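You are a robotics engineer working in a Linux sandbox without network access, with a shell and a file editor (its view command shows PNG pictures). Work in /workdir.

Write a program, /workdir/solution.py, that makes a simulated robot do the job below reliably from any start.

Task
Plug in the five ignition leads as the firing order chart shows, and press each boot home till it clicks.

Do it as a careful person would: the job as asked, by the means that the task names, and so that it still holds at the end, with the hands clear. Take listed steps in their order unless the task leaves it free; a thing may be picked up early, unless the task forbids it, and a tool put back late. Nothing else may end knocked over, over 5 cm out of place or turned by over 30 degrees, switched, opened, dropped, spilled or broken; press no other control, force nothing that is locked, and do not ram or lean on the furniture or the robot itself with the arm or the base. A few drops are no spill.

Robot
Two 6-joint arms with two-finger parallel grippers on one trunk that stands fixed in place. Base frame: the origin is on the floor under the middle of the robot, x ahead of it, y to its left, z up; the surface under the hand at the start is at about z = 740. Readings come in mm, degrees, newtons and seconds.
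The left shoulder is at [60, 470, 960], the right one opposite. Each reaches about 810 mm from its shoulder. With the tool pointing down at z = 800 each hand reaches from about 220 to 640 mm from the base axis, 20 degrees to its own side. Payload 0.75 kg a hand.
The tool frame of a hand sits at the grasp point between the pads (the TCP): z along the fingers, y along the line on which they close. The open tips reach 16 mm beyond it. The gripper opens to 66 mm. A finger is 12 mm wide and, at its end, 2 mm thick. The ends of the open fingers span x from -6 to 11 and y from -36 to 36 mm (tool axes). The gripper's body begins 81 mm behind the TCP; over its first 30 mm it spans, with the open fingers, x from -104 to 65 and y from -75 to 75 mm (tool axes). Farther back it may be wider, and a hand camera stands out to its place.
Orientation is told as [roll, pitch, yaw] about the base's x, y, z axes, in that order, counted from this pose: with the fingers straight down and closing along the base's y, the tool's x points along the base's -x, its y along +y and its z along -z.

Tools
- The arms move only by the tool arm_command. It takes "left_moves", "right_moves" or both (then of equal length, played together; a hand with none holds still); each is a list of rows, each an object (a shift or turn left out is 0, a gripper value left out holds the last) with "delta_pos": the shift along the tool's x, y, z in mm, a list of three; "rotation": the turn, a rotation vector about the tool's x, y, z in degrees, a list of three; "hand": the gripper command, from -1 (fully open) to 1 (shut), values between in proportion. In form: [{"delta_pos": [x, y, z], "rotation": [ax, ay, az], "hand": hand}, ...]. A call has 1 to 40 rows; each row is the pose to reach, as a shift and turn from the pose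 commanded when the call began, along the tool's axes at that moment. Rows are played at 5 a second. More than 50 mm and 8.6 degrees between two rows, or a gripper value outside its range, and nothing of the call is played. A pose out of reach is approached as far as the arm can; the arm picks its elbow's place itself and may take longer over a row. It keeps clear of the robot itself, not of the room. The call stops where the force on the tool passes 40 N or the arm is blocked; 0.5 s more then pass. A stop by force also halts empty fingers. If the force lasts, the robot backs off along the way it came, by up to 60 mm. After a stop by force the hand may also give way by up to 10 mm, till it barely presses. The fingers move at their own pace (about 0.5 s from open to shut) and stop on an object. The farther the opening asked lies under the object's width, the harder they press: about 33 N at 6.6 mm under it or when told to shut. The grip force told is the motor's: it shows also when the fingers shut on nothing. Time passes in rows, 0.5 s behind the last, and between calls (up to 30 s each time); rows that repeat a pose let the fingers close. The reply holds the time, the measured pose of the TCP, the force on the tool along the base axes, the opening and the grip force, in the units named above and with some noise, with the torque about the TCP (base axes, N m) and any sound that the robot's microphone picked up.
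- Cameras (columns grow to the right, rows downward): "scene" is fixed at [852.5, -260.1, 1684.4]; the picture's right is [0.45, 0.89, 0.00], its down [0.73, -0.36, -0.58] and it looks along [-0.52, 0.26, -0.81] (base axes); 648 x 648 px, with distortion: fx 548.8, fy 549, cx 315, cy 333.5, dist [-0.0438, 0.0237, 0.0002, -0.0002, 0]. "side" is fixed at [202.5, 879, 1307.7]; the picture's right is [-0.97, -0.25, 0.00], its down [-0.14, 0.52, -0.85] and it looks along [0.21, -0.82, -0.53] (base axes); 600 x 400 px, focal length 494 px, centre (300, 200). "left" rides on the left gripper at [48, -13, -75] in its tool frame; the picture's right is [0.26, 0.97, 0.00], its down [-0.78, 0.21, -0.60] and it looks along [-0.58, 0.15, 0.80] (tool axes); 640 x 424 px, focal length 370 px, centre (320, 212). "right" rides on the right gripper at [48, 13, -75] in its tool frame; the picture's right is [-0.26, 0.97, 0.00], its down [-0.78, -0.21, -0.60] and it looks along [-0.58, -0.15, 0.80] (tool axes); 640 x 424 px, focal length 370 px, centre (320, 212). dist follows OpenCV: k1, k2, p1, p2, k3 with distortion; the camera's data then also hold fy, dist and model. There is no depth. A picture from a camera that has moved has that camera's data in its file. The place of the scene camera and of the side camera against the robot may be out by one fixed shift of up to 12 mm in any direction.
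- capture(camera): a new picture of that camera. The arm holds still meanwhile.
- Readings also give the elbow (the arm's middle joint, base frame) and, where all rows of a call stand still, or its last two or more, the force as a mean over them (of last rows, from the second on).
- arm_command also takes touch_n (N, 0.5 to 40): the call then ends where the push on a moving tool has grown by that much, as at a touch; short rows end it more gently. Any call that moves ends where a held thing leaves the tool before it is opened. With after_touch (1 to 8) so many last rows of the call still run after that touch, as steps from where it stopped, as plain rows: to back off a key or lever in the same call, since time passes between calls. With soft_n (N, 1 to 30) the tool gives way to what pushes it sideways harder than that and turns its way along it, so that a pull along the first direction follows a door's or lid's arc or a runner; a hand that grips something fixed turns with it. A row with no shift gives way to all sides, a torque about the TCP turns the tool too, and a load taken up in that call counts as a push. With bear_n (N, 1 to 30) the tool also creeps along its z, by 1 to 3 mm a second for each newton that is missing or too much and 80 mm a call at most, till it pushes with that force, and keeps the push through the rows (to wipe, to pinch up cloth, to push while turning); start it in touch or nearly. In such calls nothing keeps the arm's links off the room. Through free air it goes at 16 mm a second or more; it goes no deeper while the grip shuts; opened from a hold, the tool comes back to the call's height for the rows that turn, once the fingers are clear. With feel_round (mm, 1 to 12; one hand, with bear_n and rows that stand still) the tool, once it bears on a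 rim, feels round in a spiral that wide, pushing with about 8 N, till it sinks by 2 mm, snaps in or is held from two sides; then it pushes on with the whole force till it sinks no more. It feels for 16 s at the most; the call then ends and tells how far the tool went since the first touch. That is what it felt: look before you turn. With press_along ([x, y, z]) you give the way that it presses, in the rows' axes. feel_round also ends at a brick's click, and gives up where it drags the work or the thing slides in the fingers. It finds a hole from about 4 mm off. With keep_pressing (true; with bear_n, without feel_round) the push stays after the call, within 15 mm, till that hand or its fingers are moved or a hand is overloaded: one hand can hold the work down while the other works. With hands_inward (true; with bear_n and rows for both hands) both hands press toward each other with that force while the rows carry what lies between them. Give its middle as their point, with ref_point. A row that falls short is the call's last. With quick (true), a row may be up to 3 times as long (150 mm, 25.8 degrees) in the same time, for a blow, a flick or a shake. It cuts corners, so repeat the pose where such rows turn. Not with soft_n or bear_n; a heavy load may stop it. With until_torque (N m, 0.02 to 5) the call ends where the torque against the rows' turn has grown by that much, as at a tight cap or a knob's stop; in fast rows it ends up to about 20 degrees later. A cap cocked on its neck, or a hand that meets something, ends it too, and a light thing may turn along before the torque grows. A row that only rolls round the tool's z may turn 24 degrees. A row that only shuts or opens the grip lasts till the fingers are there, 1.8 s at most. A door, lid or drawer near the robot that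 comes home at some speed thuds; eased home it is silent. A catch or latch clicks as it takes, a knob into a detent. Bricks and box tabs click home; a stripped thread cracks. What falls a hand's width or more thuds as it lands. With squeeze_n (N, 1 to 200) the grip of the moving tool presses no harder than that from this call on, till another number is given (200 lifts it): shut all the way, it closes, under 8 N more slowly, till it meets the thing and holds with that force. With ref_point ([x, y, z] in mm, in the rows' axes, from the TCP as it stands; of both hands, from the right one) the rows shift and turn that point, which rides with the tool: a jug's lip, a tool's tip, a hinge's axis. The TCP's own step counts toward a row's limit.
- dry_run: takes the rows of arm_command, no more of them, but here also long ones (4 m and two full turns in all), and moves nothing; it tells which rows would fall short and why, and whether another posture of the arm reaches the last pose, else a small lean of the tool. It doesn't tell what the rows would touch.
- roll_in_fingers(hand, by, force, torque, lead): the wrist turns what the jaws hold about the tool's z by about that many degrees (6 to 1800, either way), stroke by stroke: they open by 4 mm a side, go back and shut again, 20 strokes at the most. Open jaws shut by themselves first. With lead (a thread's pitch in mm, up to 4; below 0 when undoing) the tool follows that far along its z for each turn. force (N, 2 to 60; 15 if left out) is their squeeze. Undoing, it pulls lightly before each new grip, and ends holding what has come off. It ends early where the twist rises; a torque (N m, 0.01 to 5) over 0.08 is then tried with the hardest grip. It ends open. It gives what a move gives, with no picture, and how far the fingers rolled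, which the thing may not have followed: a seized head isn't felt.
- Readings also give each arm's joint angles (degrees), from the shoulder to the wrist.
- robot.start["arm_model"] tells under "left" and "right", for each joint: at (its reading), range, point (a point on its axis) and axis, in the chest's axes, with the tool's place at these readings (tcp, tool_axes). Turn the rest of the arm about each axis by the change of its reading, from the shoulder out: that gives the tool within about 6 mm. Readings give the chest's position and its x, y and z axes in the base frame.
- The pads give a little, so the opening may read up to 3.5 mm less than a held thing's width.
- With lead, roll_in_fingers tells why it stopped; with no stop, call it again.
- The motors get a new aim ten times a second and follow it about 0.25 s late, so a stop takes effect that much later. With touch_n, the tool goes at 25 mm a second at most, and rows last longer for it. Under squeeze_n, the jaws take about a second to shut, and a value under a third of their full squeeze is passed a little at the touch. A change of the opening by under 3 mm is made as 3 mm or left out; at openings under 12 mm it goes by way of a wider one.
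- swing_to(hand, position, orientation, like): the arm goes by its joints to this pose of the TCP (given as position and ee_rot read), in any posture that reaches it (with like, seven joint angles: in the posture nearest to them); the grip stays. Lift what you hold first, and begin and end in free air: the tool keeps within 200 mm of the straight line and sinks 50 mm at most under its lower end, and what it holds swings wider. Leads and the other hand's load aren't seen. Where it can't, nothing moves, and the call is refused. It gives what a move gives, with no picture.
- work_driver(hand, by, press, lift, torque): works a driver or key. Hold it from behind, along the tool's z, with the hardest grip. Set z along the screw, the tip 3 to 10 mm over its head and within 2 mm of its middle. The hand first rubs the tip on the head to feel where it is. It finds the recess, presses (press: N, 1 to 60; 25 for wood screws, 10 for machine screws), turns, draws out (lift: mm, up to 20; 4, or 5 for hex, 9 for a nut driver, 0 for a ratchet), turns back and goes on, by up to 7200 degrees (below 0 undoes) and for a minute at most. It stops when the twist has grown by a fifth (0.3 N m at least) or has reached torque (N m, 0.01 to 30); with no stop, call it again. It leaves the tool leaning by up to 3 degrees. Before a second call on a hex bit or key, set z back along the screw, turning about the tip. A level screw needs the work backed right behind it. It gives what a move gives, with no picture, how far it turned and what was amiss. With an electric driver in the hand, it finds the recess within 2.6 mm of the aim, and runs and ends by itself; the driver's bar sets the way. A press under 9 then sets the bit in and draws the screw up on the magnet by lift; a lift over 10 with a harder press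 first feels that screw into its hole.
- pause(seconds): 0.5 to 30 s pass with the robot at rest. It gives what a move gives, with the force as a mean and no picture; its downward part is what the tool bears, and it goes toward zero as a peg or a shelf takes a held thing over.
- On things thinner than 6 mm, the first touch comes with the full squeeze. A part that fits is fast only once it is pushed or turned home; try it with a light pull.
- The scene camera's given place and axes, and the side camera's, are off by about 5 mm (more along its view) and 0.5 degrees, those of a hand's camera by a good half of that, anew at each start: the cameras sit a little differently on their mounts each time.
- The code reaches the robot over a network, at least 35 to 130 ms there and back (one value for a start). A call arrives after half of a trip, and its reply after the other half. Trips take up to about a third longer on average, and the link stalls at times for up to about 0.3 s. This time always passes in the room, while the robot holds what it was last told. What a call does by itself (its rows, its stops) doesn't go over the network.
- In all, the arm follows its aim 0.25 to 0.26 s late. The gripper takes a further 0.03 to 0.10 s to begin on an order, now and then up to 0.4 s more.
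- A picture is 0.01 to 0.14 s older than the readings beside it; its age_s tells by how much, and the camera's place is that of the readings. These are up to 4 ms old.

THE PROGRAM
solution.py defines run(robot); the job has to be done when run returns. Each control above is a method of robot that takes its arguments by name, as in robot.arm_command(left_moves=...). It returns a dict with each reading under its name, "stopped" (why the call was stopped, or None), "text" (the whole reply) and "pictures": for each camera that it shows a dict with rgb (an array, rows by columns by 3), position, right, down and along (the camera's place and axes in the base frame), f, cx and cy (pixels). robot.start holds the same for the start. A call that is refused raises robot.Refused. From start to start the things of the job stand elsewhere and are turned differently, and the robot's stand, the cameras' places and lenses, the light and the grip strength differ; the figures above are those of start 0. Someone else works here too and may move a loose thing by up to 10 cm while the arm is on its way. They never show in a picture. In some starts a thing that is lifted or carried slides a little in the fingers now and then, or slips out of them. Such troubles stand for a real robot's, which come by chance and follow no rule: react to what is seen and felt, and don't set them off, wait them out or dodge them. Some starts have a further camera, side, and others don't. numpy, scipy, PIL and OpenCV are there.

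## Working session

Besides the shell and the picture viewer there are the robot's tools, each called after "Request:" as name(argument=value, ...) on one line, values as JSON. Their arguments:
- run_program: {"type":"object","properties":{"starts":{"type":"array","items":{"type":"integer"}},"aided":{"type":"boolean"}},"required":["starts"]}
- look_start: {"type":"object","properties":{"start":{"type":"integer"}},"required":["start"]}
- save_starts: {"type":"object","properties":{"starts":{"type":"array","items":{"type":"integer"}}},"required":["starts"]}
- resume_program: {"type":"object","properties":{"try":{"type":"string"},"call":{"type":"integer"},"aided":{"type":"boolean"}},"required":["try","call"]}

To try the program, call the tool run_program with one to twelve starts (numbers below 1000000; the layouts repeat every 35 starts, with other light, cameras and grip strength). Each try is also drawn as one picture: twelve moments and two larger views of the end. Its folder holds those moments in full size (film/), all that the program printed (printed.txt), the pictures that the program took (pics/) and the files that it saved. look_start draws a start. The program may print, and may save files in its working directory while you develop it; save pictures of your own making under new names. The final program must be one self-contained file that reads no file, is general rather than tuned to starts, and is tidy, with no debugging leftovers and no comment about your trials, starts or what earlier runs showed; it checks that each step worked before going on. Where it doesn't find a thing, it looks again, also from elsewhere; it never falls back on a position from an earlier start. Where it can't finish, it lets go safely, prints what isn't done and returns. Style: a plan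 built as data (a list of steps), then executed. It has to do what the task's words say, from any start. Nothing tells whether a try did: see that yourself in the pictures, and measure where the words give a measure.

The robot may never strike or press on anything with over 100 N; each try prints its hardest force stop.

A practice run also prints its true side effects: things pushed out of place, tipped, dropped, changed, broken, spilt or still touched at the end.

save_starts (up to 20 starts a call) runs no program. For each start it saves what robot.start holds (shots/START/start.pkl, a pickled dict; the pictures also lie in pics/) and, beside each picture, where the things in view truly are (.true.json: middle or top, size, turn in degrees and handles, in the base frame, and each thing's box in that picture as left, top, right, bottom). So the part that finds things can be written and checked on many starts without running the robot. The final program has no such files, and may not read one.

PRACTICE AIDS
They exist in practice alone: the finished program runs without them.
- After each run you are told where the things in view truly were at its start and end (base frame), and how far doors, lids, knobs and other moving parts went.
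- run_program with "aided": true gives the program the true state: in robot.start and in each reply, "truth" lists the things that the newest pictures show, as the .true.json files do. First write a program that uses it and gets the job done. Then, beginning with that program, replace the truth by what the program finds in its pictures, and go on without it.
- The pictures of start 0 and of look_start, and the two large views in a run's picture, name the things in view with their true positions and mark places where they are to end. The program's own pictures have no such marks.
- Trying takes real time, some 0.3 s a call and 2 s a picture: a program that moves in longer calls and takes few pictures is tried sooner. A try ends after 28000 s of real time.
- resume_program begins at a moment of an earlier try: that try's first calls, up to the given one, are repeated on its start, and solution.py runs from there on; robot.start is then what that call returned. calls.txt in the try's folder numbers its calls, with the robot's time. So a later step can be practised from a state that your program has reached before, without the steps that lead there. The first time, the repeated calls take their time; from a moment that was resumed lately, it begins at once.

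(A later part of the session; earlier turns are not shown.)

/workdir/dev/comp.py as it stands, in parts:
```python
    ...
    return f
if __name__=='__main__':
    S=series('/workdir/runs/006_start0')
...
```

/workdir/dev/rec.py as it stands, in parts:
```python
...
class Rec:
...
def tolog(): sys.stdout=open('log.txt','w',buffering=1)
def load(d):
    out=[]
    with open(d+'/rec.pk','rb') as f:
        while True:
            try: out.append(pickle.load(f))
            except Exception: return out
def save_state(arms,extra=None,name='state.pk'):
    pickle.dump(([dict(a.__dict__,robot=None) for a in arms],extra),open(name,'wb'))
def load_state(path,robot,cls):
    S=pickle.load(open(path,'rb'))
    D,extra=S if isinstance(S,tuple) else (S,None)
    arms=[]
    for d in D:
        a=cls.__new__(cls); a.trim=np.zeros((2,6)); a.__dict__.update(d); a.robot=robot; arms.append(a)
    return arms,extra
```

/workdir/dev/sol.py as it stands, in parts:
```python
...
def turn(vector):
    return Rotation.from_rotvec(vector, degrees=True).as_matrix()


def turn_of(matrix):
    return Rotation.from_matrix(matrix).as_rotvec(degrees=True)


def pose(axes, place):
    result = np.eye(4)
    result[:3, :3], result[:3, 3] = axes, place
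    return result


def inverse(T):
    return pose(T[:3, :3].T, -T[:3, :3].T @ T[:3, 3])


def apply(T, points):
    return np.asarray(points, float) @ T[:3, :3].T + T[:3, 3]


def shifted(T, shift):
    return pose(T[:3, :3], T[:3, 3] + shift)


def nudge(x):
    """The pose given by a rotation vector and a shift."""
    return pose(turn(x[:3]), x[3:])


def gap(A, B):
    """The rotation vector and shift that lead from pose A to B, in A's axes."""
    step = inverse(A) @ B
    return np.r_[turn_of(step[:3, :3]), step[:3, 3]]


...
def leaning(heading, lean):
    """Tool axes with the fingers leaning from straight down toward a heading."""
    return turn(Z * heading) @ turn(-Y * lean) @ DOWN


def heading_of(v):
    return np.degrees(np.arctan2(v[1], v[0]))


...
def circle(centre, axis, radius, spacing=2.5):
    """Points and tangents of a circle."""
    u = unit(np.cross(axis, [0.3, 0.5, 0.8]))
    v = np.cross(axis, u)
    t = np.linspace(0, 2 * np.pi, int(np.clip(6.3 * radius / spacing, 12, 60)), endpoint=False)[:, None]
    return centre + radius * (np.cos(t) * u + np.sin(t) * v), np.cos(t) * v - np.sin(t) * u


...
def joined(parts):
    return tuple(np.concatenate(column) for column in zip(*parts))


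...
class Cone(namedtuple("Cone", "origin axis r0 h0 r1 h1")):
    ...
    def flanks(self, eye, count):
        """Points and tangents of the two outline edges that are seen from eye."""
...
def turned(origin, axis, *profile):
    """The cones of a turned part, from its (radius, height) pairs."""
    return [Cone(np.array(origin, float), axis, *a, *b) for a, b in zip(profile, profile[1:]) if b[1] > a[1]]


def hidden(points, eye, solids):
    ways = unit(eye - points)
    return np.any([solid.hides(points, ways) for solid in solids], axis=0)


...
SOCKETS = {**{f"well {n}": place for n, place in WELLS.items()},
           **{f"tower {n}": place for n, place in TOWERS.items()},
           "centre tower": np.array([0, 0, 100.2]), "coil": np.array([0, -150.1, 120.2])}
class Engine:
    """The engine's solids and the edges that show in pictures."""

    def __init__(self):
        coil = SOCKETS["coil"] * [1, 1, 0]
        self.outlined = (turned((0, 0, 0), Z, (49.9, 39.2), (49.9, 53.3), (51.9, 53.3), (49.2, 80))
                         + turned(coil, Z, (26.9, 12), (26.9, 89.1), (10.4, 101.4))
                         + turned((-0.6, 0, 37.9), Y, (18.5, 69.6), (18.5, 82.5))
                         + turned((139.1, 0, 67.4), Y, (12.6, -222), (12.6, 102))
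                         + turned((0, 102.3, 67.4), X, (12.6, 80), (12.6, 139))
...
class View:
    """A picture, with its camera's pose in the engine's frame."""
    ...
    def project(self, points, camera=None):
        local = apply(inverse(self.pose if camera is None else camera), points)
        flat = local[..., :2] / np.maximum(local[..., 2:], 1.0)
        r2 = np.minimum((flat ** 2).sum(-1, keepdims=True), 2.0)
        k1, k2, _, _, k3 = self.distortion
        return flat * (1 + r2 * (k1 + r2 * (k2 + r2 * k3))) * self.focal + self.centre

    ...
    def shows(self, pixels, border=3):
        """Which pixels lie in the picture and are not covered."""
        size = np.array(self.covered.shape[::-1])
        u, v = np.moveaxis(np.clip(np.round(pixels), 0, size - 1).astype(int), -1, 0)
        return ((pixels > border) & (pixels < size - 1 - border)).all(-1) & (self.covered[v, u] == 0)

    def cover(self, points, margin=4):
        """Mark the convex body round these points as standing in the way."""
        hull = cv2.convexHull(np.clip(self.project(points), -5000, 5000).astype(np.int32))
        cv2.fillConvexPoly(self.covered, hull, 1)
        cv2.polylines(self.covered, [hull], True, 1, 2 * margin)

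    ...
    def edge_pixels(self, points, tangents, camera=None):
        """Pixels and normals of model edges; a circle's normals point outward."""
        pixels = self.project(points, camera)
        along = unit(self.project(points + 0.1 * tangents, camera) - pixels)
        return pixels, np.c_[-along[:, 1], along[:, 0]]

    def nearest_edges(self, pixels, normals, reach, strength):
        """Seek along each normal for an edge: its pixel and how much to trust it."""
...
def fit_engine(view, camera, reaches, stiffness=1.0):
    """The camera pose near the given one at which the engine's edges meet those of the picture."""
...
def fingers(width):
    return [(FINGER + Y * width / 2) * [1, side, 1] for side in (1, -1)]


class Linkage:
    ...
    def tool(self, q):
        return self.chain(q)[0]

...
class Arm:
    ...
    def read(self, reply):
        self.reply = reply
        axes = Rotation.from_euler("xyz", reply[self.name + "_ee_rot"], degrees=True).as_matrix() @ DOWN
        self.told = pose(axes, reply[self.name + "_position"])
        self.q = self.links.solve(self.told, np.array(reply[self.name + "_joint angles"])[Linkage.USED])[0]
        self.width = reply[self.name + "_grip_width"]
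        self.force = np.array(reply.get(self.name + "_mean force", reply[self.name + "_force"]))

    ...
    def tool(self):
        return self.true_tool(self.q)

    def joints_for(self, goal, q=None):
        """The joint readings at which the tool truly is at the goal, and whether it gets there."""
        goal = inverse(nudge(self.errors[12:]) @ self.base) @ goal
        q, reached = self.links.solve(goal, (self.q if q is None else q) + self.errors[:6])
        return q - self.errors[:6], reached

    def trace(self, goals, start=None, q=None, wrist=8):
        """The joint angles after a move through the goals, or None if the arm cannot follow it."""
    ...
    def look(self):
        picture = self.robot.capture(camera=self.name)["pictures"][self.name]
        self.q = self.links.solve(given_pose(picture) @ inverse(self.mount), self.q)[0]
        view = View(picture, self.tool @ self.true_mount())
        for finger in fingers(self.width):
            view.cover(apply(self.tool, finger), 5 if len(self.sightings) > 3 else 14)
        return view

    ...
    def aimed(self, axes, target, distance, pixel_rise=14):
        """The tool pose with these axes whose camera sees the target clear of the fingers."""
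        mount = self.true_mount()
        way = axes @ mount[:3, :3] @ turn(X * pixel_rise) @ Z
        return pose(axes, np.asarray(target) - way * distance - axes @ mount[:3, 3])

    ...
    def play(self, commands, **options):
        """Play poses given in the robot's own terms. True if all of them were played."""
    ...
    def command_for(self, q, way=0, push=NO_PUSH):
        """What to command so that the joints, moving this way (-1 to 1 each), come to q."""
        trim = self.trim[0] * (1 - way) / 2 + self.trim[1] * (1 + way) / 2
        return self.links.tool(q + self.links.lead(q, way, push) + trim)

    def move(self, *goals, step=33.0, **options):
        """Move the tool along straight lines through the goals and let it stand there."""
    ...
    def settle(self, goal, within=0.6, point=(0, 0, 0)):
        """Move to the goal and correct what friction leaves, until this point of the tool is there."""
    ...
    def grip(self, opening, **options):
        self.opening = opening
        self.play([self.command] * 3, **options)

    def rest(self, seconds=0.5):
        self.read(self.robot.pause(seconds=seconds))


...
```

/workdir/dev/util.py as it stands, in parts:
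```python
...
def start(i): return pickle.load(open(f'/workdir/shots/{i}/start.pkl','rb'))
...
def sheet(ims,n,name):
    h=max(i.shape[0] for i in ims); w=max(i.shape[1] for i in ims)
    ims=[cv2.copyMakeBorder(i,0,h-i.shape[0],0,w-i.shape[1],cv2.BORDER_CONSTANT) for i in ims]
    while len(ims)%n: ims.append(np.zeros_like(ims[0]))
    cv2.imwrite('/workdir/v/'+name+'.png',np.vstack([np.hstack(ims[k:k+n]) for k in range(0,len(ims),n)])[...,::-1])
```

View /workdir/v/a.png

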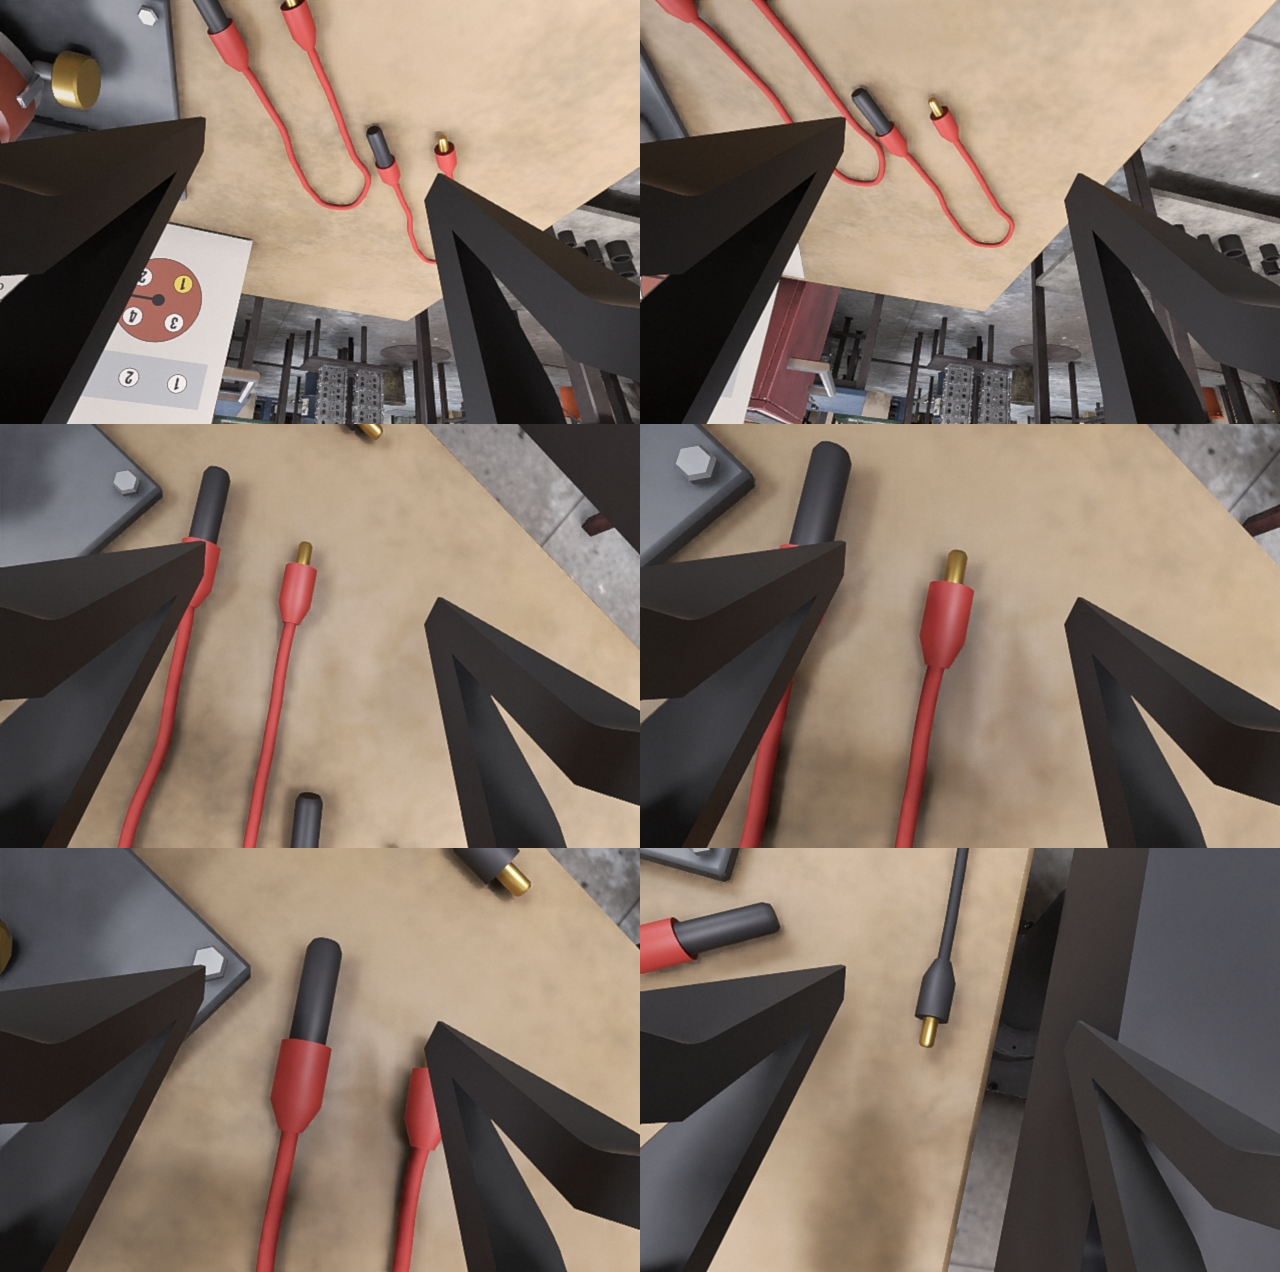

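```bash
cd /workdir; cat > dev/bfit0.py <<'E'
from sol import *
from util import *
from scipy.optimize import least_squares
np.set_printoptions(suppress=True,precision=2,linewidth=200)
V=pickle.load(open('/workdir/runs/008_start0/V.pk','rb'))
def mk(v): 
    w=View(dict(rgb=v[2],f=F_[v[1]],cx=320,cy=212),v[3])
    for f in fingers(v[5]): w.cover(apply(v[4],f),5)
    return w
st=start(0); F_={h:st['pictures'][h]['f'] for h in('left','right')}; print(F_,st['pictures']['left']['cx'])
def cones(c,d,p):
    rb,hb,rt,ht,rp,hp=p
    return turned(c,d,(rt,-ht),(rb,-hb),(rb,0))+turned(c,d,(rp,0),(rp,hp-rp*.35),(rp*.65,hp))
def outline(c,d,p,eye):
    K=cones(c,d,p); rb,hb,rt,ht,rp,hp=p
    parts=[k.flanks(eye,8) for k in K[:3]]+[circle(c+d*h,d,r,1.5) for r,h in((rb,0),(rt,-ht),(rp*.65,hp))]
    P,T=joined(parts); return P,T,K
def fit(ids,c,yaw,p,z):
    views=[mk(V[i]) for i in ids]; n=len(views)
    x=np.r_[c[:2],z,yaw,0,p,np.zeros(2*n)]; x0=x.copy()
    def un(x,k): return x[:3]+np.r_[x[11+2*k:13+2*k],0],turn(Z*x[3])@turn(Y*x[4])@X,x[5:11]
    for reach in(25,15,10,6,4,3,2,2):
        obs=[]
        for k,v in enumerate(views):
            P,T,K=outline(*un(x,k),v.eye); px,nr=v.edge_pixels(P,T); ok=v.shows(px)&~hidden(P,v.eye,K+turned(un(x,k)[0],un(x,k)[1],(3.2,-60),(3.2,-29)))
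            f,t=v.nearest_edges(px,nr,reach,norm); obs.append((f,nr,t*ok,len(P)))
        pf=x[5:11].copy()
        def res(x):
            r=[]
            for k,(v,(f,nr,t,m)) in enumerate(zip(views,obs)):
                c,d,p=un(x,k); K=cones(c,d,p); rb,hb,rt,ht,rp,hp=p
                cs=[]
                for (r_,h),r0 in zip(((rb,0),(rt,-ht),(rp*.65,hp)),(pf[0],pf[2],pf[4]*.65)):
                    Q,_=circle(np.zeros(3),d,r0,1.5); cs.append(c+d*h+Q*r_/r0)
                P=np.concatenate([k_.flanks(v.eye,8)[0] for k_ in K[:3]]+cs)
                r.append(((v.project(P)-f)*nr).sum(1)*t)
            return np.r_[np.concatenate(r),(x[5:11]-x0[5:11])*(30 if reach>6 else .05),(x[2]-z)*(10 if reach>6 else 3),x[4]*(10 if reach>6 else .3),x[11:]*.5]
        s=least_squares(res,x,loss='soft_l1' if reach>4 else 'cauchy',f_scale=reach/4,max_nfev=8); x=s.x
    print(ids,x)
    out=[]
    for k,v in enumerate(views):
        P,T,K=outline(*un(x,k),v.eye); px=v.project(P[~hidden(P,v.eye,K)]); im=cv2.resize(v.rgb,None,fx=3,fy=3,interpolation=cv2.INTER_CUBIC)
        for u in px: cv2.circle(im,tuple(np.round(u*3+1).astype(int)),1,(0,255,255),-1)
        m=(px.mean(0)*3).astype(int); im=np.pad(im,((400,400),(400,400),(0,0))); out.append(im[m[1]+400-330:m[1]+400+330,m[0]+400-140:m[0]+400+140])
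    return out
off=np.array([-402,-63,-740.])
def ini(c,yaw,k): d=np.array([-np.sin(np.radians(yaw)),np.cos(np.radians(yaw)),0]); return off+c+d*k,heading_of(d)
o=fit([2,3],*ini((319,277,748),122,8),[8.5,19,4,30,3,14],8.5)
o+=fit([4,5],*ini((337,226,749),122,-4),[9.5,21,4,32,6.5,40],9.5)
o+=fit([10,11],*ini((362,-258,749),65,-4),[9.5,21,4,32,6.5,40],9.5)
print(ini((319,277,748),122,8),ini((337,226,749),122,-4),ini((362,-258,749),65,-4))
sheet(o,6,'a')
E
cd dev; python3 bfit0.py
```

```text
{'left': 370.1, 'right': 370.1} 320.0
[2, 3] [ -86.74  212.15    8.53 -147.79    2.84    8.49   20.43    4.27   30.68    3.72   14.86   -0.04    0.13    0.04   -0.13]
[4, 5] [ -58.53  168.46    9.54 -147.91    4.45    9.5    22.38    4.27   32.67    7.05   43.09   -0.04   -0.06    0.04    0.06]
[10, 11] [ -33.85 -320.71    9.54  154.3     5.12    9.63   23.29    4.37   32.9     6.97   43.35   -0.22    0.16    0.22   -0.16]
(array([-89.78, 209.76,   8.  ]), np.float64(-148.0)) (array([-61.61, 165.12,   9.  ]), np.float64(-148.0)) (array([ -36.37, -322.69,    9.  ]), np.float64(155.0))
```

View /workdir/v/a.png

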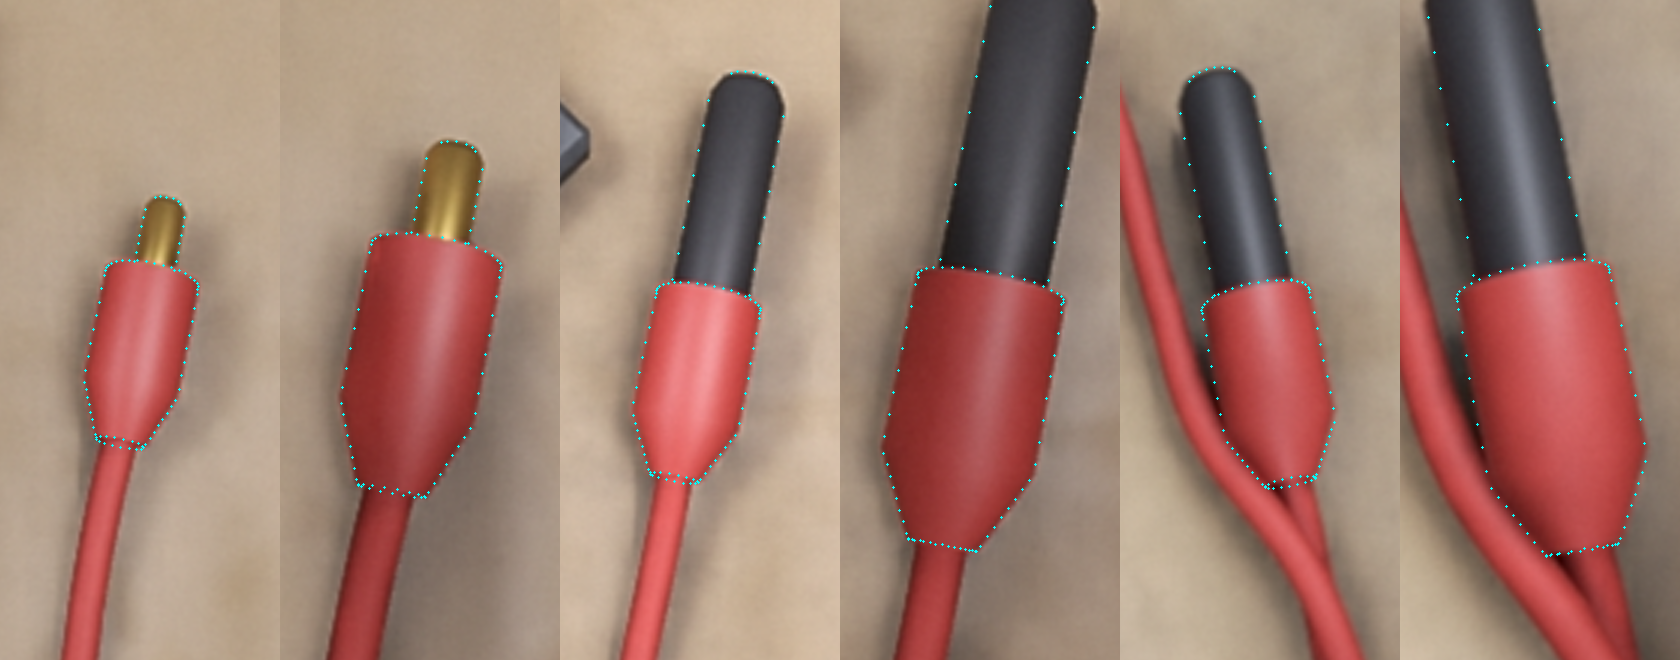

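```bash
cd /workdir/dev; sed -i 's/x\[4\]\*(10 if reach>6 else .3)/x[4]*10/' bfit0.py; python3 bfit0.py
```

```text
{'left': 370.1, 'right': 370.1} 320.0
[2, 3] [ -86.98  211.99    8.54 -147.52    0.      8.51   20.58    4.42   30.7     3.7    14.43   -0.08    0.09    0.08   -0.09]
[4, 5] [ -59.1   168.09    9.58 -147.48    0.01    9.54   23.      4.42   33.18    6.98   41.2    -0.13   -0.12    0.13    0.12]
[10, 11] [ -34.53 -320.41    9.57  154.06    0.01    9.7    23.49    4.74   33.19    6.89   40.97   -0.3     0.2     0.3    -0.2 ]
(array([-89.78, 209.76,   8.  ]), np.float64(-148.0)) (array([-61.61, 165.12,   9.  ]), np.float64(-148.0)) (array([ -36.37, -322.69,    9.  ]), np.float64(155.0))
```

```bash
cd /workdir; cat > solution.py <<'E'
import sys; sys.path.insert(0,'/workdir/dev')
from sol import *
import rec,pickle
def run(robot):
    rec.tolog(); robot=rec.Rec(robot)
    (L,R),_=rec.load_state('/workdir/runs/006_start0/state.pk',robot,Arm); V=[]
    def shot(a,tag):
        v=a.look(); V.append((tag,a.name,v.rgb,v.pose,a.tool,a.width)); print(tag,len(V)-1)
    a=L; c=np.array([-87,212,8.5]); d=turn(Z*-147.5)@X
    A=leaning(heading_of(-d),-42); G=pose(A,c-17*d+Z*9.3)
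    a.opening=34; a.move(shifted(G,Z*120)); a.settle(shifted(G,Z*20),1); a.settle(G,1); print(gap(G,a.tool),a.force); shot(a,'pre')
    a.grip(0); a.rest(); print(a.width,a.reply['left_grip_force'],gap(G,a.tool)); shot(a,'gripped'); held=inverse(a.tool)@pose(np.c_[np.cross(Z,d),Z,d],c)
    a.move(shifted(G,Z*170)); shot(a,'lifted'); print(a.width,a.force)
    S=SOCKETS['tower 2']; H=leaning(-15,48)
    G2=pose(H,S+Z*(14+12)-H@held[:3,3]); print(held,a.trace([shifted(G2,Z*60)]))
    a.move(shifted(G2,Z*60)); a.settle(G2,.8); print(gap(G2,a.tool),a.width,a.force); shot(a,'hover')
    robot.capture(camera='scene')
    for lean in (40,):
        T=R.aimed(leaning(80,lean),S+Z*15,170); print(T[:3,3],R.trace([T])); R.move(shifted(T,Z*60),T); shot(R,'side')
    print('CALL',robot.n); rec.save_state((L,R),held); pickle.dump(V,open('V.pk','wb'))
E
```

```text
(no output)
```

Request:
resume_program(try="006_start0", call=42)

```text
start 0: the program ran to its end; ended at 101 s after 26 calls; force stops 0; side effects: spark lead a is still touched; picture: runs/009_start0/film.png
truly, at the start (base frame, mm): red ignition lead middle [517.0, 479.0, 744.0]; red short boot middle [402.0, 426.0, 748.0], turned 126.0 degrees; red long boot middle [423.0, 377.0, 749.0], turned 126.0 degrees; red ignition lead middle [437.0, 321.0, 744.0]; red short boot middle [319.0, 277.0, 748.0], turned 122.0 degrees; red long boot middle [337.0, 226.0, 749.0], turned 122.0 degrees; red ignition lead middle [495.0, -293.0, 744.0]; red short boot middle [395.0, -216.0, 748.0], turned 65.0 degrees; red long boot middle [362.0, -258.0, 749.0], turned 65.0 degrees; red ignition lead middle [371.0, -294.0, 746.0]; red short boot middle [243.0, -269.0, 748.0], turned 113.0 degrees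; red long boot middle [253.0, -321.0, 749.0], turned 113.0 degrees; black ignition lead middle [228.0, 72.0, 744.0]; black short boot middle [225.0, 229.0, 748.0], turned 1.0 degrees; black short boot middle [231.0, -85.0, 748.0], turned -179.0 degrees
truly, at the end (base frame, mm): red ignition lead middle [517.0, 479.0, 744.0]; red short boot middle [402.0, 426.0, 748.0], turned 126.0 degrees; red long boot middle [423.0, 377.0, 749.0], turned 126.0 degrees; red ignition lead middle [451.0, 62.0, 902.0]; red short boot middle [366.0, 35.0, 870.0], turned 8.0 degrees; red long boot middle [369.0, 129.0, 779.0], turned 65.0 degrees; red ignition lead middle [495.0, -293.0, 744.0]; red short boot middle [395.0, -216.0, 748.0], turned 65.0 degrees; red long boot middle [362.0, -258.0, 749.0], turned 65.0 degrees; red ignition lead middle [371.0, -294.0, 746.0]; red short boot middle [243.0, -269.0, 748.0], turned 113.0 degrees; red long boot middle [253.0, -321.0, 749.0], turned 113.0 degrees; black ignition lead middle [228.0, 72.0, 744.0]; black short boot middle [225.0, 229.0, 748.0], turned 1.0 degrees; black short boot middle [231.0, -85.0, 748.0], turned -179.0 degrees; firing order chart middle [722.0, 64.0, 873.0], turned -92.0 degrees
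```

```bash
cd /workdir; cat runs/009_start0/log.txt; cd dev; python3 -c "
from util import *
V=pickle.load(open('/workdir/runs/009_start0/V.pk','rb'))
sc=cv2.imread(sorted(glob.glob('/workdir/runs/009_start0/pics/*scene.png'))[-1])[130:554,:640,::-1]
sheet([v[2] for v in V]+[sc],2,'a')"
```

```text
[ 0.16  0.02  0.03  0.38 -0.24 -0.95] [2.6 0.6 3.5]
pre 0
14.5 33.5 [ 0.27 -0.07  0.04  0.06 -0.91 -1.38]
gripped 1
lifted 2
14.5 [-1.   0.3 -0.5]
[[-0.    0.67  0.74  7.05]
 [-1.   -0.    0.    0.58]
 [ 0.   -0.74  0.67 19.41]
 [ 0.    0.    0.    1.  ]] [ 68.57  21.74  96.96 -59.83  45.61  87.77]
[-0.17  0.24 -0.05  1.29  0.84  0.03] 14.5 [-0.9  4.1 -1.1]
hover 3
[-43.82 -86.92 170.93] [ 50.67  22.24  99.29  36.44  30.71 -59.01]
side 4
CALL 26
```

View /workdir/v/a.png

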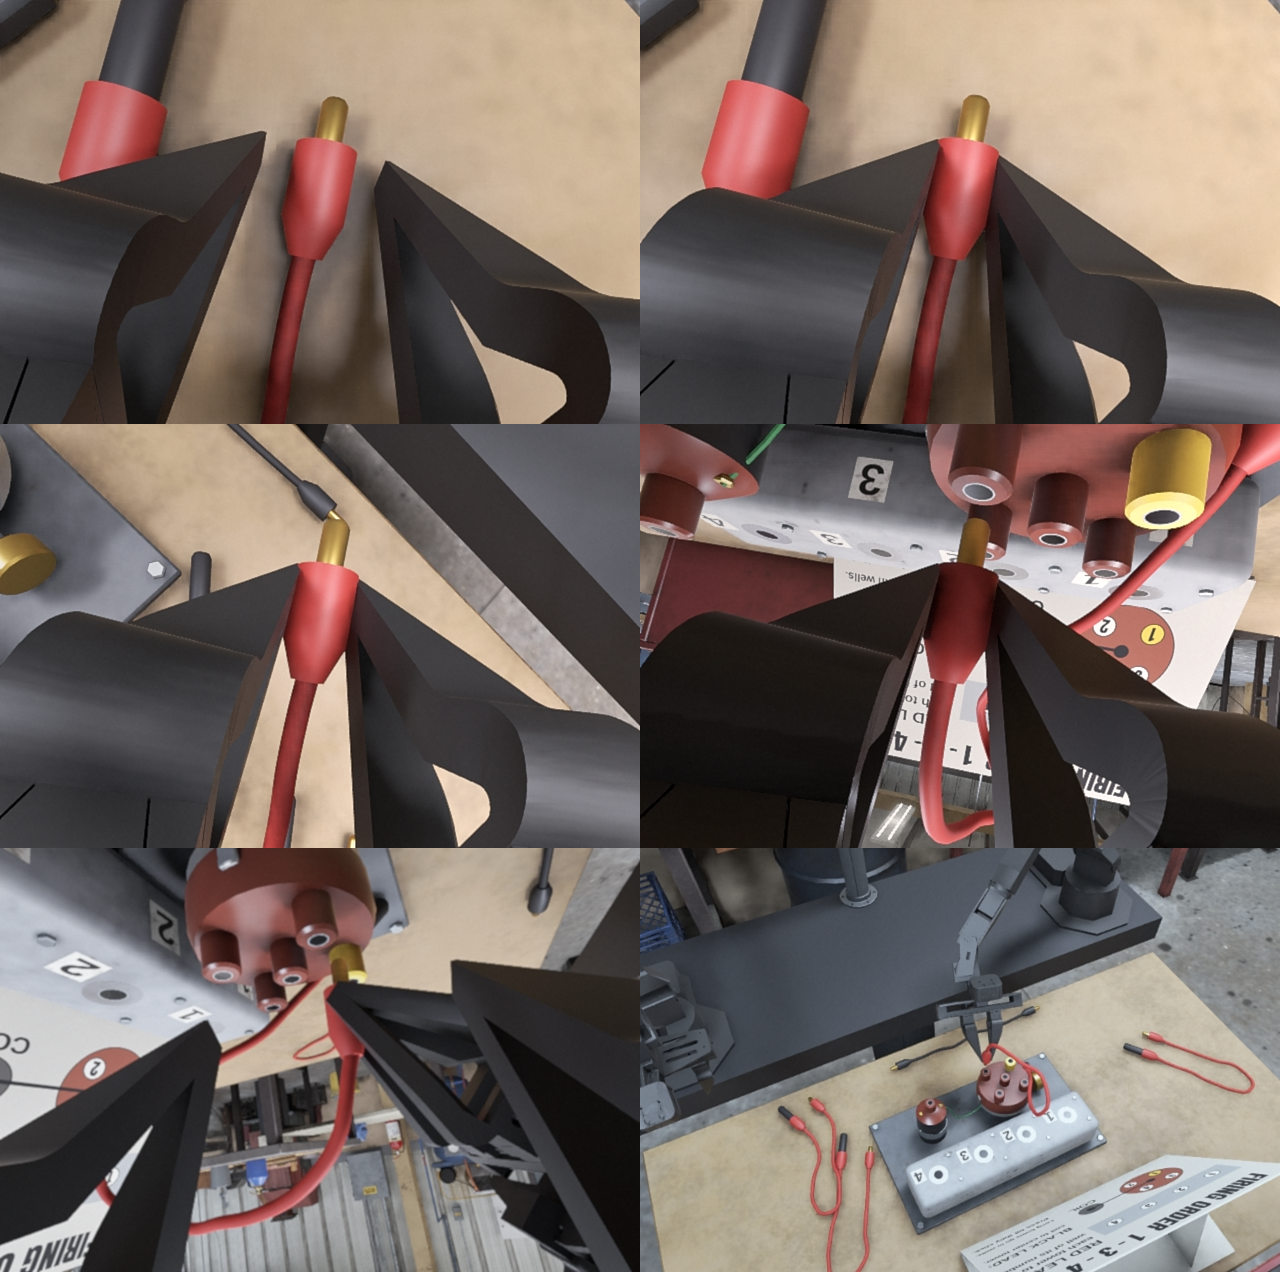

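```bash
cd /workdir; ls runs/009_start0/film; cat runs/009_start0/calls.txt | cut -c1-100 | tail -30; python3 -c "
import cv2
print(cv2.imread('runs/009_start0/film.png').shape)"
```

```text
00_57s.png
01_63s.png
02_69s.png
03_69s.png
04_74s.png
05_81s.png
06_87s.png
07_92s.png
08_95s.png
09_95s.png
10_100s.png
11_101s.png
39 55.5 s arm_command
40 56.6 s pause
41 56.8 s capture
42 60.0 s arm_command
43 63.4 s arm_command
44 65.8 s arm_command
45 67.2 s arm_command
46 68.7 s arm_command
47 70.1 s arm_command
48 71.6 s arm_command
49 73.0 s arm_command
50 74.4 s arm_command
51 75.8 s arm_command
52 75.9 s capture
53 77.3 s arm_command
54 78.5 s pause
55 78.6 s capture
56 81.4 s arm_command
57 81.5 s capture
58 86.6 s arm_command
59 88.2 s arm_command
60 89.6 s arm_command
61 91.0 s arm_command
62 92.4 s arm_command
63 93.8 s arm_command
64 95.2 s arm_command
65 95.3 s capture
66 95.4 s capture
67 100.5 s arm_command
68 100.5 s capture
(1000, 1280, 3)
```

View /workdir/runs/009_start0/film.png

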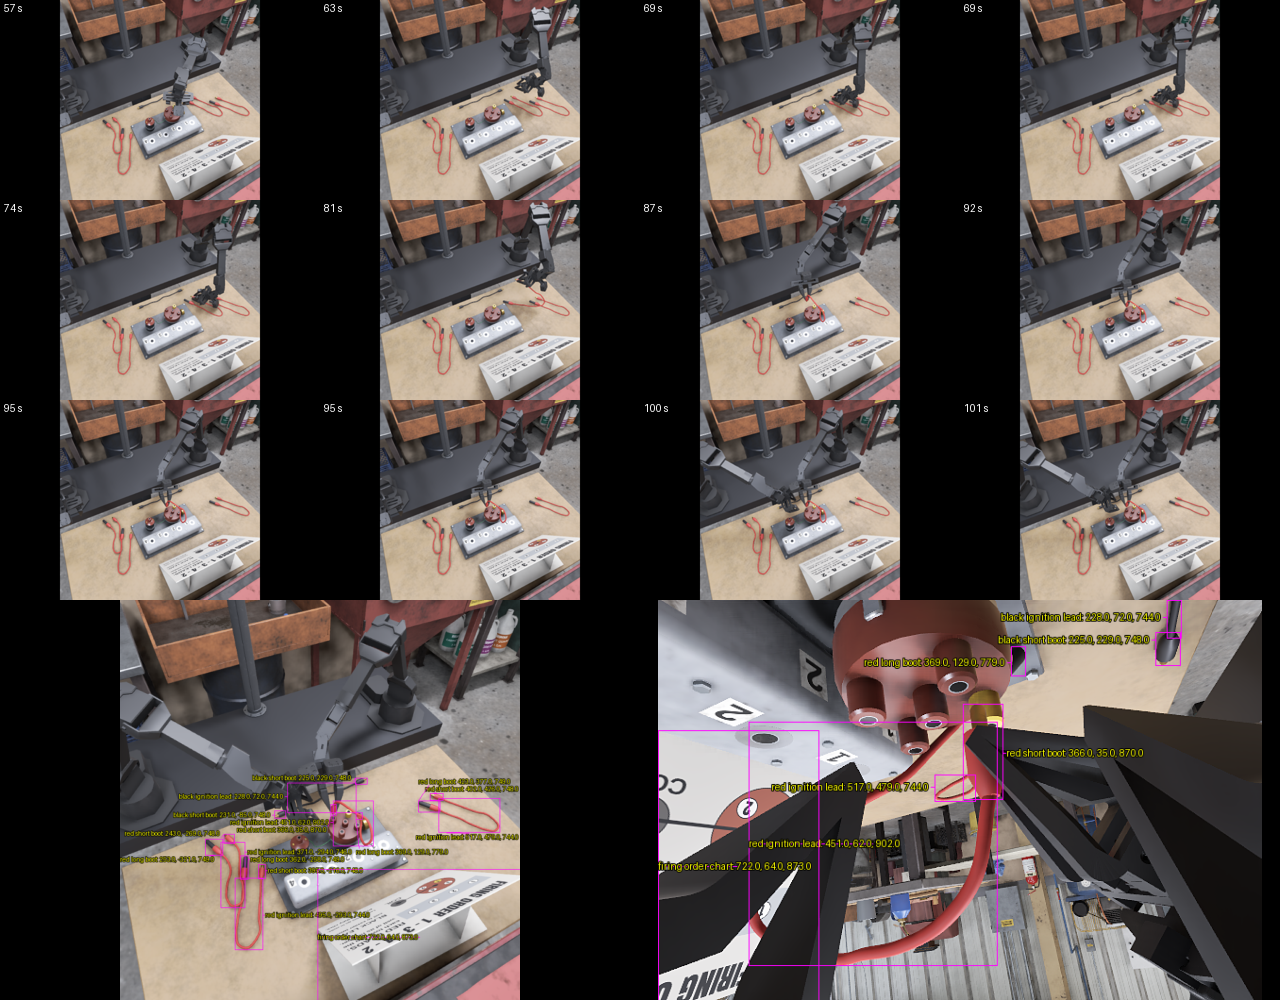

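```bash
cd /workdir; cat > solution.py <<'E'
import sys; sys.path.insert(0,'/workdir/dev')
from sol import *
import rec,pickle
def run(robot):
    rec.tolog(); robot=rec.Rec(robot)
    (L,R),held=rec.load_state('/workdir/runs/009_start0/state.pk',robot,Arm); V=[]
    def shot(a,tag):
        v=a.look(); V.append((tag,a.name,v.rgb,v.pose,a.tool,a.width)); print(tag,len(V)-1)
    a=L; S=SOCKETS['tower 2']; H=leaning(-15,48); tip=apply(held,[0,0,14.2])
    def at(z): return pose(H,S+Z*z-H@tip)
    def show(tag): a.read(robot.last); print(tag,'tip',apply(a.tool,tip)-S,'rot',turn_of(a.tool[:3,:3]@H.T),'F',a.force,a.reply['left_torque'],a.width)
    a.settle(at(4),.5,tip); show('hover')
    way=np.sign(a.joints_for(at(-14))[0]-a.q)*[0,1,1,1,1,1]
    for z in(2,0,-2,-4,-6):
        q=a.joints_for(at(z))[0]; a.play([a.command_for(q,way)]*2); show(z)
    shot(a,'touch'); shot(R,'touch')
    for F in(3,6,9,12,15,18,21,24,27,30):
        z=max(-14.5,(apply(a.tool,tip)-S)[2]-3)
        q=a.joints_for(at(z))[0]; a.play([a.command_for(q,way,(tip,H.T@(-Z*F)))]*3); show(f'F{F}')
        if any('click' in str(v) for v in a.reply.values()): print(a.reply['text']); break
    shot(a,'pushed'); shot(R,'pushed')
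    print('CALL',robot.n); rec.save_state((L,R),held); pickle.dump(V,open('V.pk','wb'))
E
```

```text
(no output)
```

Request:
resume_program(try="009_start0", call=68)

```text
start 0: the program ran to its end; ended at 127 s after 25 calls; force stops 0; side effects: spark lead a is still touched; picture: runs/010_start0/film.png
truly, at the start (base frame, mm): red ignition lead middle [517.0, 479.0, 744.0]; red short boot middle [402.0, 426.0, 748.0], turned 126.0 degrees; red long boot middle [423.0, 377.0, 749.0], turned 126.0 degrees; red ignition lead middle [437.0, 321.0, 744.0]; red short boot middle [319.0, 277.0, 748.0], turned 122.0 degrees; red long boot middle [337.0, 226.0, 749.0], turned 122.0 degrees; red ignition lead middle [495.0, -293.0, 744.0]; red short boot middle [395.0, -216.0, 748.0], turned 65.0 degrees; red long boot middle [362.0, -258.0, 749.0], turned 65.0 degrees; red ignition lead middle [371.0, -294.0, 746.0]; red short boot middle [243.0, -269.0, 748.0], turned 113.0 degrees; red long boot middle [253.0, -321.0, 749.0], turned 113.0 degrees; black ignition lead middle [228.0, 72.0, 744.0]; black short boot middle [225.0, 229.0, 748.0], turned 1.0 degrees; black short boot middle [231.0, -85.0, 748.0], turned -179.0 degrees
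truly, at the end (base frame, mm): red ignition lead middle [517.0, 479.0, 744.0]; red short boot middle [402.0, 426.0, 748.0], turned 126.0 degrees; red long boot middle [423.0, 377.0, 749.0], turned 126.0 degrees; red ignition lead middle [450.0, 63.0, 898.0]; red short boot middle [368.0, 35.0, 857.0], turned 8.0 degrees; red long boot middle [369.0, 130.0, 779.0], turned 63.0 degrees; red ignition lead middle [495.0, -293.0, 744.0]; red short boot middle [395.0, -216.0, 748.0], turned 65.0 degrees; red long boot middle [362.0, -258.0, 749.0], turned 65.0 degrees; red ignition lead middle [371.0, -294.0, 746.0]; red short boot middle [243.0, -269.0, 748.0], turned 113.0 degrees; red long boot middle [253.0, -321.0, 749.0], turned 113.0 degrees; black ignition lead middle [228.0, 72.0, 744.0]; black short boot middle [225.0, 229.0, 748.0], turned 1.0 degrees; black short boot middle [231.0, -85.0, 748.0], turned -179.0 degrees; firing order chart middle [722.0, 64.0, 873.0], turned -92.0 degrees
```

```bash
cd /workdir; cat runs/010_start0/log.txt; cd dev; python3 -c "
from util import *
V=pickle.load(open('/workdir/runs/010_start0/V.pk','rb'))
sheet([v[2][:250,100:540] for v in V],2,'a')"
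```

```text
hover tip [-0.2   0.96  1.56] rot [0.41 0.13 0.09] F [-0.2 -0.4 -3.2] [-0.02, 0.0, 0.16] 14.5
2 tip [ 0.41 -0.28  2.4 ] rot [-0.12 -0.19  0.06] F [ 1.4 -3.5  2.9] [0.02, 0.07, 0.0] 14.5
0 tip [ 0.61 -0.17  1.7 ] rot [-0.12 -0.19  0.07] F [-0.2 -1.2  2.9] [0.06, 0.04, 0.1] 14.5
-2 tip [ 0.76 -0.33 -0.51] rot [-0.14 -0.27  0.08] F [ 0.9 -0.6  4.3] [0.09, 0.03, 0.06] 14.5
-4 tip [ 0.56 -0.5  -2.11] rot [-0.14 -0.27  0.08] F [ 0.1 -1.3  3.6] [0.09, 0.04, 0.1] 14.5
-6 tip [ 0.82 -0.7  -2.11] rot [-0.17 -0.36  0.09] F [-1.9  1.5  5.6] [0.12, 0.07, 0.11] 14.5
touch 0
touch 1
F3 tip [ 0.96 -0.73 -2.2 ] rot [-0.26 -0.43  0.12] F [ 0.25 -1.76  4.39] [-0.01, -0.1, 0.15] 14.5
F6 tip [ 1.11 -0.87 -2.18] rot [-0.3  -0.53 -0.18] F [ 0.39 -4.22  7.51] [0.14, 0.02, 0.1] 14.5
F9 tip [ 1.11 -0.87 -2.18] rot [-0.3  -0.53 -0.18] F [ 1.32 -3.68  7.13] [0.09, -0.03, -0.01] 14.5
F12 tip [ 0.96 -0.74 -2.19] rot [-0.21 -0.46 -0.21] F [ 1.66 -2.19  6.73] [-0.19, -0.11, 0.01] 14.5
F15 tip [ 0.86 -0.65 -2.18] rot [-0.36 -0.3  -0.23] F [ 1.47 -3.64  9.63] [-0.12, -0.16, 0.04] 14.5
F18 tip [ 0.82 -0.31 -2.19] rot [-0.38 -0.39 -0.03] F [ 1.63 -1.77 12.57] [-0.16, 0.05, -0.11] 14.5
F21 tip [ 0.82 -0.21 -2.19] rot [-0.38 -0.39 -0.03] F [ 0.67 -0.88 15.82] [-0.1, 0.04, -0.14] 14.5
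F24 tip [ 0.91 -0.11 -2.3 ] rot [-0.44 -0.36  0.2 ] F [-0.15 -0.57 19.15] [-0.02, 0.06, 0.09] 14.5
F27 tip [ 0.92 -0.07 -2.3 ] rot [-0.11 -0.39 -0.04] F [-1.76  2.73 21.29] [-0.14, -0.17, 0.03] 14.5
F30 tip [ 1.37  0.   -2.1 ] rot [-0.35 -0.3   0.07] F [-1.09  0.29 24.51] [-0.18, 0.1, -0.1] 14.5
pushed 2
pushed 3
CALL 25
```

View /workdir/v/a.png

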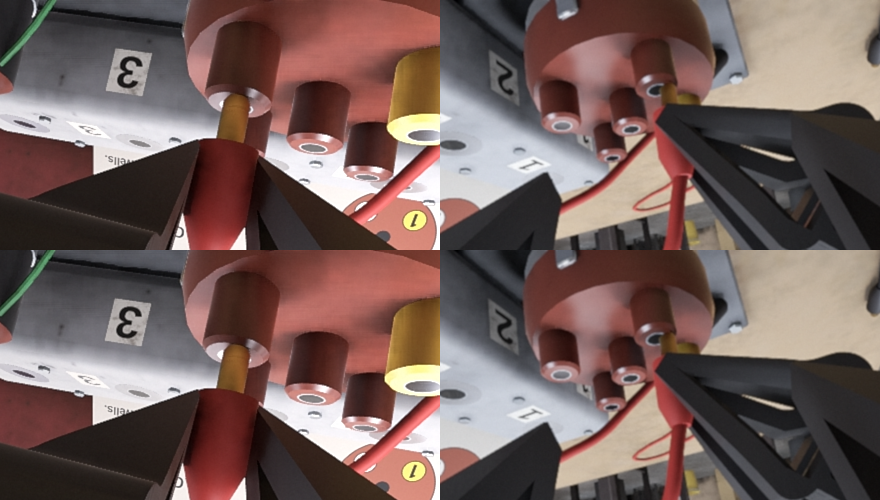

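```bash
cd /workdir; cat > dev/bfit1.py <<'E'
from sol import *
from util import *
import rec
from scipy.optimize import least_squares
np.set_printoptions(suppress=True,precision=2,linewidth=200)
def mk(v): 
    w=View(dict(rgb=v[2],f=370.1,cx=320,cy=212),v[3])
    for f in fingers(v[5]+2): w.cover(apply(v[4],f),1)
    return w
def cones(c,d,p):
    rb,hb,rt,ht,rp,hp=p
    return turned(c,d,(rt,-ht),(rb,-hb),(rb,0))+turned(c,d,(rp,0),(rp,hp-1.2),(rp-1.2,hp))
def outline(c,d,p,eye,pf):
    K=cones(c,d,p); rb,hb,rt,ht,rp,hp=p
    parts=[k.flanks(eye,12) for k in K[:3]]
    for (r_,h),r0 in zip(((rb,0),(rt,-ht),(rp-1.2,hp)),(pf[0],pf[2],pf[4]-1.2)):
        Q,T=circle(np.zeros(3),d,r0,1.); parts.append((c+d*h+Q*r_/r0,T))
    P,T=joined(parts); return P,T,K
def fit(views,B,p,free,reaches=(12,8,6,4,3,2,2)):
    x=np.r_[np.zeros(5),p]; x0=x.copy()
    def un(x): T=B@nudge(np.r_[x[:2],0,x[2:5]]); return T[:3,3],T[:3,2],x[5:11]
    for reach in reaches:
        obs=[]; pf=x[5:11].copy()
        for v in views:
            P,T,K=outline(*un(x),v.eye,pf); px,nr=v.edge_pixels(P,T); ok=v.shows(px)&~hidden(P,v.eye,K+turned(*un(x)[:2],(3.2,-60),(3.2,-29)))
            f,t=v.nearest_edges(px,nr,reach,norm); obs.append((f,nr,t*ok))
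        def res(x):
            r=[((v.project(outline(*un(x),v.eye,pf)[0])-f)*nr).sum(1)*t for v,(f,nr,t) in zip(views,obs)]
            return np.r_[np.concatenate(r),(x[5:11]-x0[5:11])*(30 if reach>4 or not free else .05),x[:2]*.1]
        s=least_squares(res,x,loss='soft_l1' if reach>4 else 'cauchy',f_scale=reach/4,max_nfev=8); x=s.x
    out=[]
    for v,o in zip(views,obs):
        P,T,K=outline(*un(x),v.eye,pf); px=v.project(P[o[2]>0]); im=cv2.resize(v.rgb,None,fx=3,fy=3,interpolation=cv2.INTER_CUBIC)
        for u in px: cv2.circle(im,tuple(np.round(u*3+1).astype(int)),1,(0,255,255),-1)
        m=(px.mean(0)*3).astype(int); im=np.pad(im,((400,400),(400,400),(0,0))); out.append(im[m[1]+400-330:m[1]+400+330,m[0]+400-140:m[0]+400+140])
    print('  x',x,'tip',un(x)[0]+un(x)[1]*x[10],'sd',np.sqrt(np.diag(np.linalg.inv(s.jac.T@s.jac)))[:5]*.5)
    return out
if __name__=='__main__':
    V9=pickle.load(open('/workdir/runs/009_start0/V.pk','rb')); V10=pickle.load(open('/workdir/runs/010_start0/V.pk','rb'))
    held=pickle.load(open('/workdir/runs/009_start0/state.pk','rb'))[1]
    p=[8.5,20,4.25,30,3.6,14]; o=[]
    for v in V9[1:4]+V10[::2]:
        print(v[0]); o+=fit([mk(v)],v[4]@held,p,False)
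    o=o[1:3]
    for a,b in((V9[3],V9[4]),(V10[0],V10[1]),(V10[2],V10[3])):
        vs=[mk(a),mk(b)]
        for f in fingers(17): vs[1].cover(apply(a[4],f),1)
        T=a[4]
        for k,v in enumerate(vs):
            e=fit_engine(v,v.pose,(10,7,5,3,2,2)); print(gap(v.pose,e.pose),e.count,e.share, 'TCP shift',(e.pose@inverse(v.pose)@a[4])[:3,3]-a[4][:3,3])
            if k==0: T=e.pose@inverse(v.pose)@a[4]
            v.pose=e.pose
        o+=fit(vs,T@held,p,True,(16,12,8,6,4,3,2,2))
    sheet(o[:6],6,'a')
E
cd dev; python3 bfit1.py
```

```text
gripped
  x [-2.01  1.1   0.83  4.76 -1.33  8.5  20.    4.25 30.    3.61 14.  ] tip [-97.09 204.27  13.75] sd [0.42 0.15 0.04 0.18 0.07]
lifted
  x [-2.17  0.57  0.79  4.   -1.16  8.49 20.    4.25 30.    3.71 14.  ] tip [-97.77 205.5  181.6 ] sd [0.63 0.17 0.06 0.33 0.09]
hover
  x [-4.01  1.12  0.87  4.99 -1.25  8.01 20.    4.25 30.    3.6  14.  ] tip [-32.85 -24.4  112.54] sd [0.56 0.19 0.06 0.3  0.11]
touch
  x [-3.03  0.77  0.72  4.68 -1.2   8.   20.    4.25 30.    3.75 14.  ] tip [-30.63 -26.    99.87] sd [0.48 0.17 0.05 0.27 0.09]
pushed
  x [-3.18  0.78  0.75  4.81 -1.24  7.98 20.    4.25 30.    3.74 14.  ] tip [-30.86 -25.32  99.63] sd [0.49 0.17 0.05 0.27 0.08]
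[-0.01 -0.03  0.11  0.47 -0.1  -0.75] 234.6471794770721 0.4427305273152303 TCP shift [-0.72  0.49 -0.08]
[ 0.02  0.06  0.05 -0.71  0.03 -0.62] 160.74801114031922 0.4275213062242533 TCP shift [ 0.29 -0.78  0.07]
  x [-2.71  0.53  0.88  4.66 -1.37  8.14 20.16  4.47 29.81  3.56 14.37] tip [-32.91 -23.89 112.19] sd [0.28 0.29 0.04 0.07 0.07]
[-0.09 -0.01  0.17  0.46 -0.47 -0.52] 192.19821996184385 0.390646788540333 TCP shift [-0.51  0.44 -0.35]
[ 0.01  0.13  0.08 -1.01 -0.14 -0.86] 153.22941867285255 0.43905277556691275 TCP shift [ 0.25 -1.06 -0.01]
  x [ 2.06  1.21  0.21  1.73 -0.93  8.23 15.94  3.66 30.5   3.87 13.2 ] tip [-26.96 -26.13 100.07] sd [0.37 0.31 0.05 0.12 0.07]
[-0.08 -0.03  0.17  0.43 -0.36 -0.55] 189.7999288296741 0.3905348329828685 TCP shift [-0.53  0.39 -0.24]
[ 0.01  0.09  0.08 -0.68 -0.02 -0.88] 152.4896774573658 0.43568479273533084 TCP shift [ 0.05 -0.98  0.12]
  x [ 2.81  1.12  0.15  1.46 -0.95  8.25 16.45  3.62 30.52  3.9  13.67] tip [-26.57 -25.56  99.47] sd [0.4  0.31 0.04 0.12 0.08]
```

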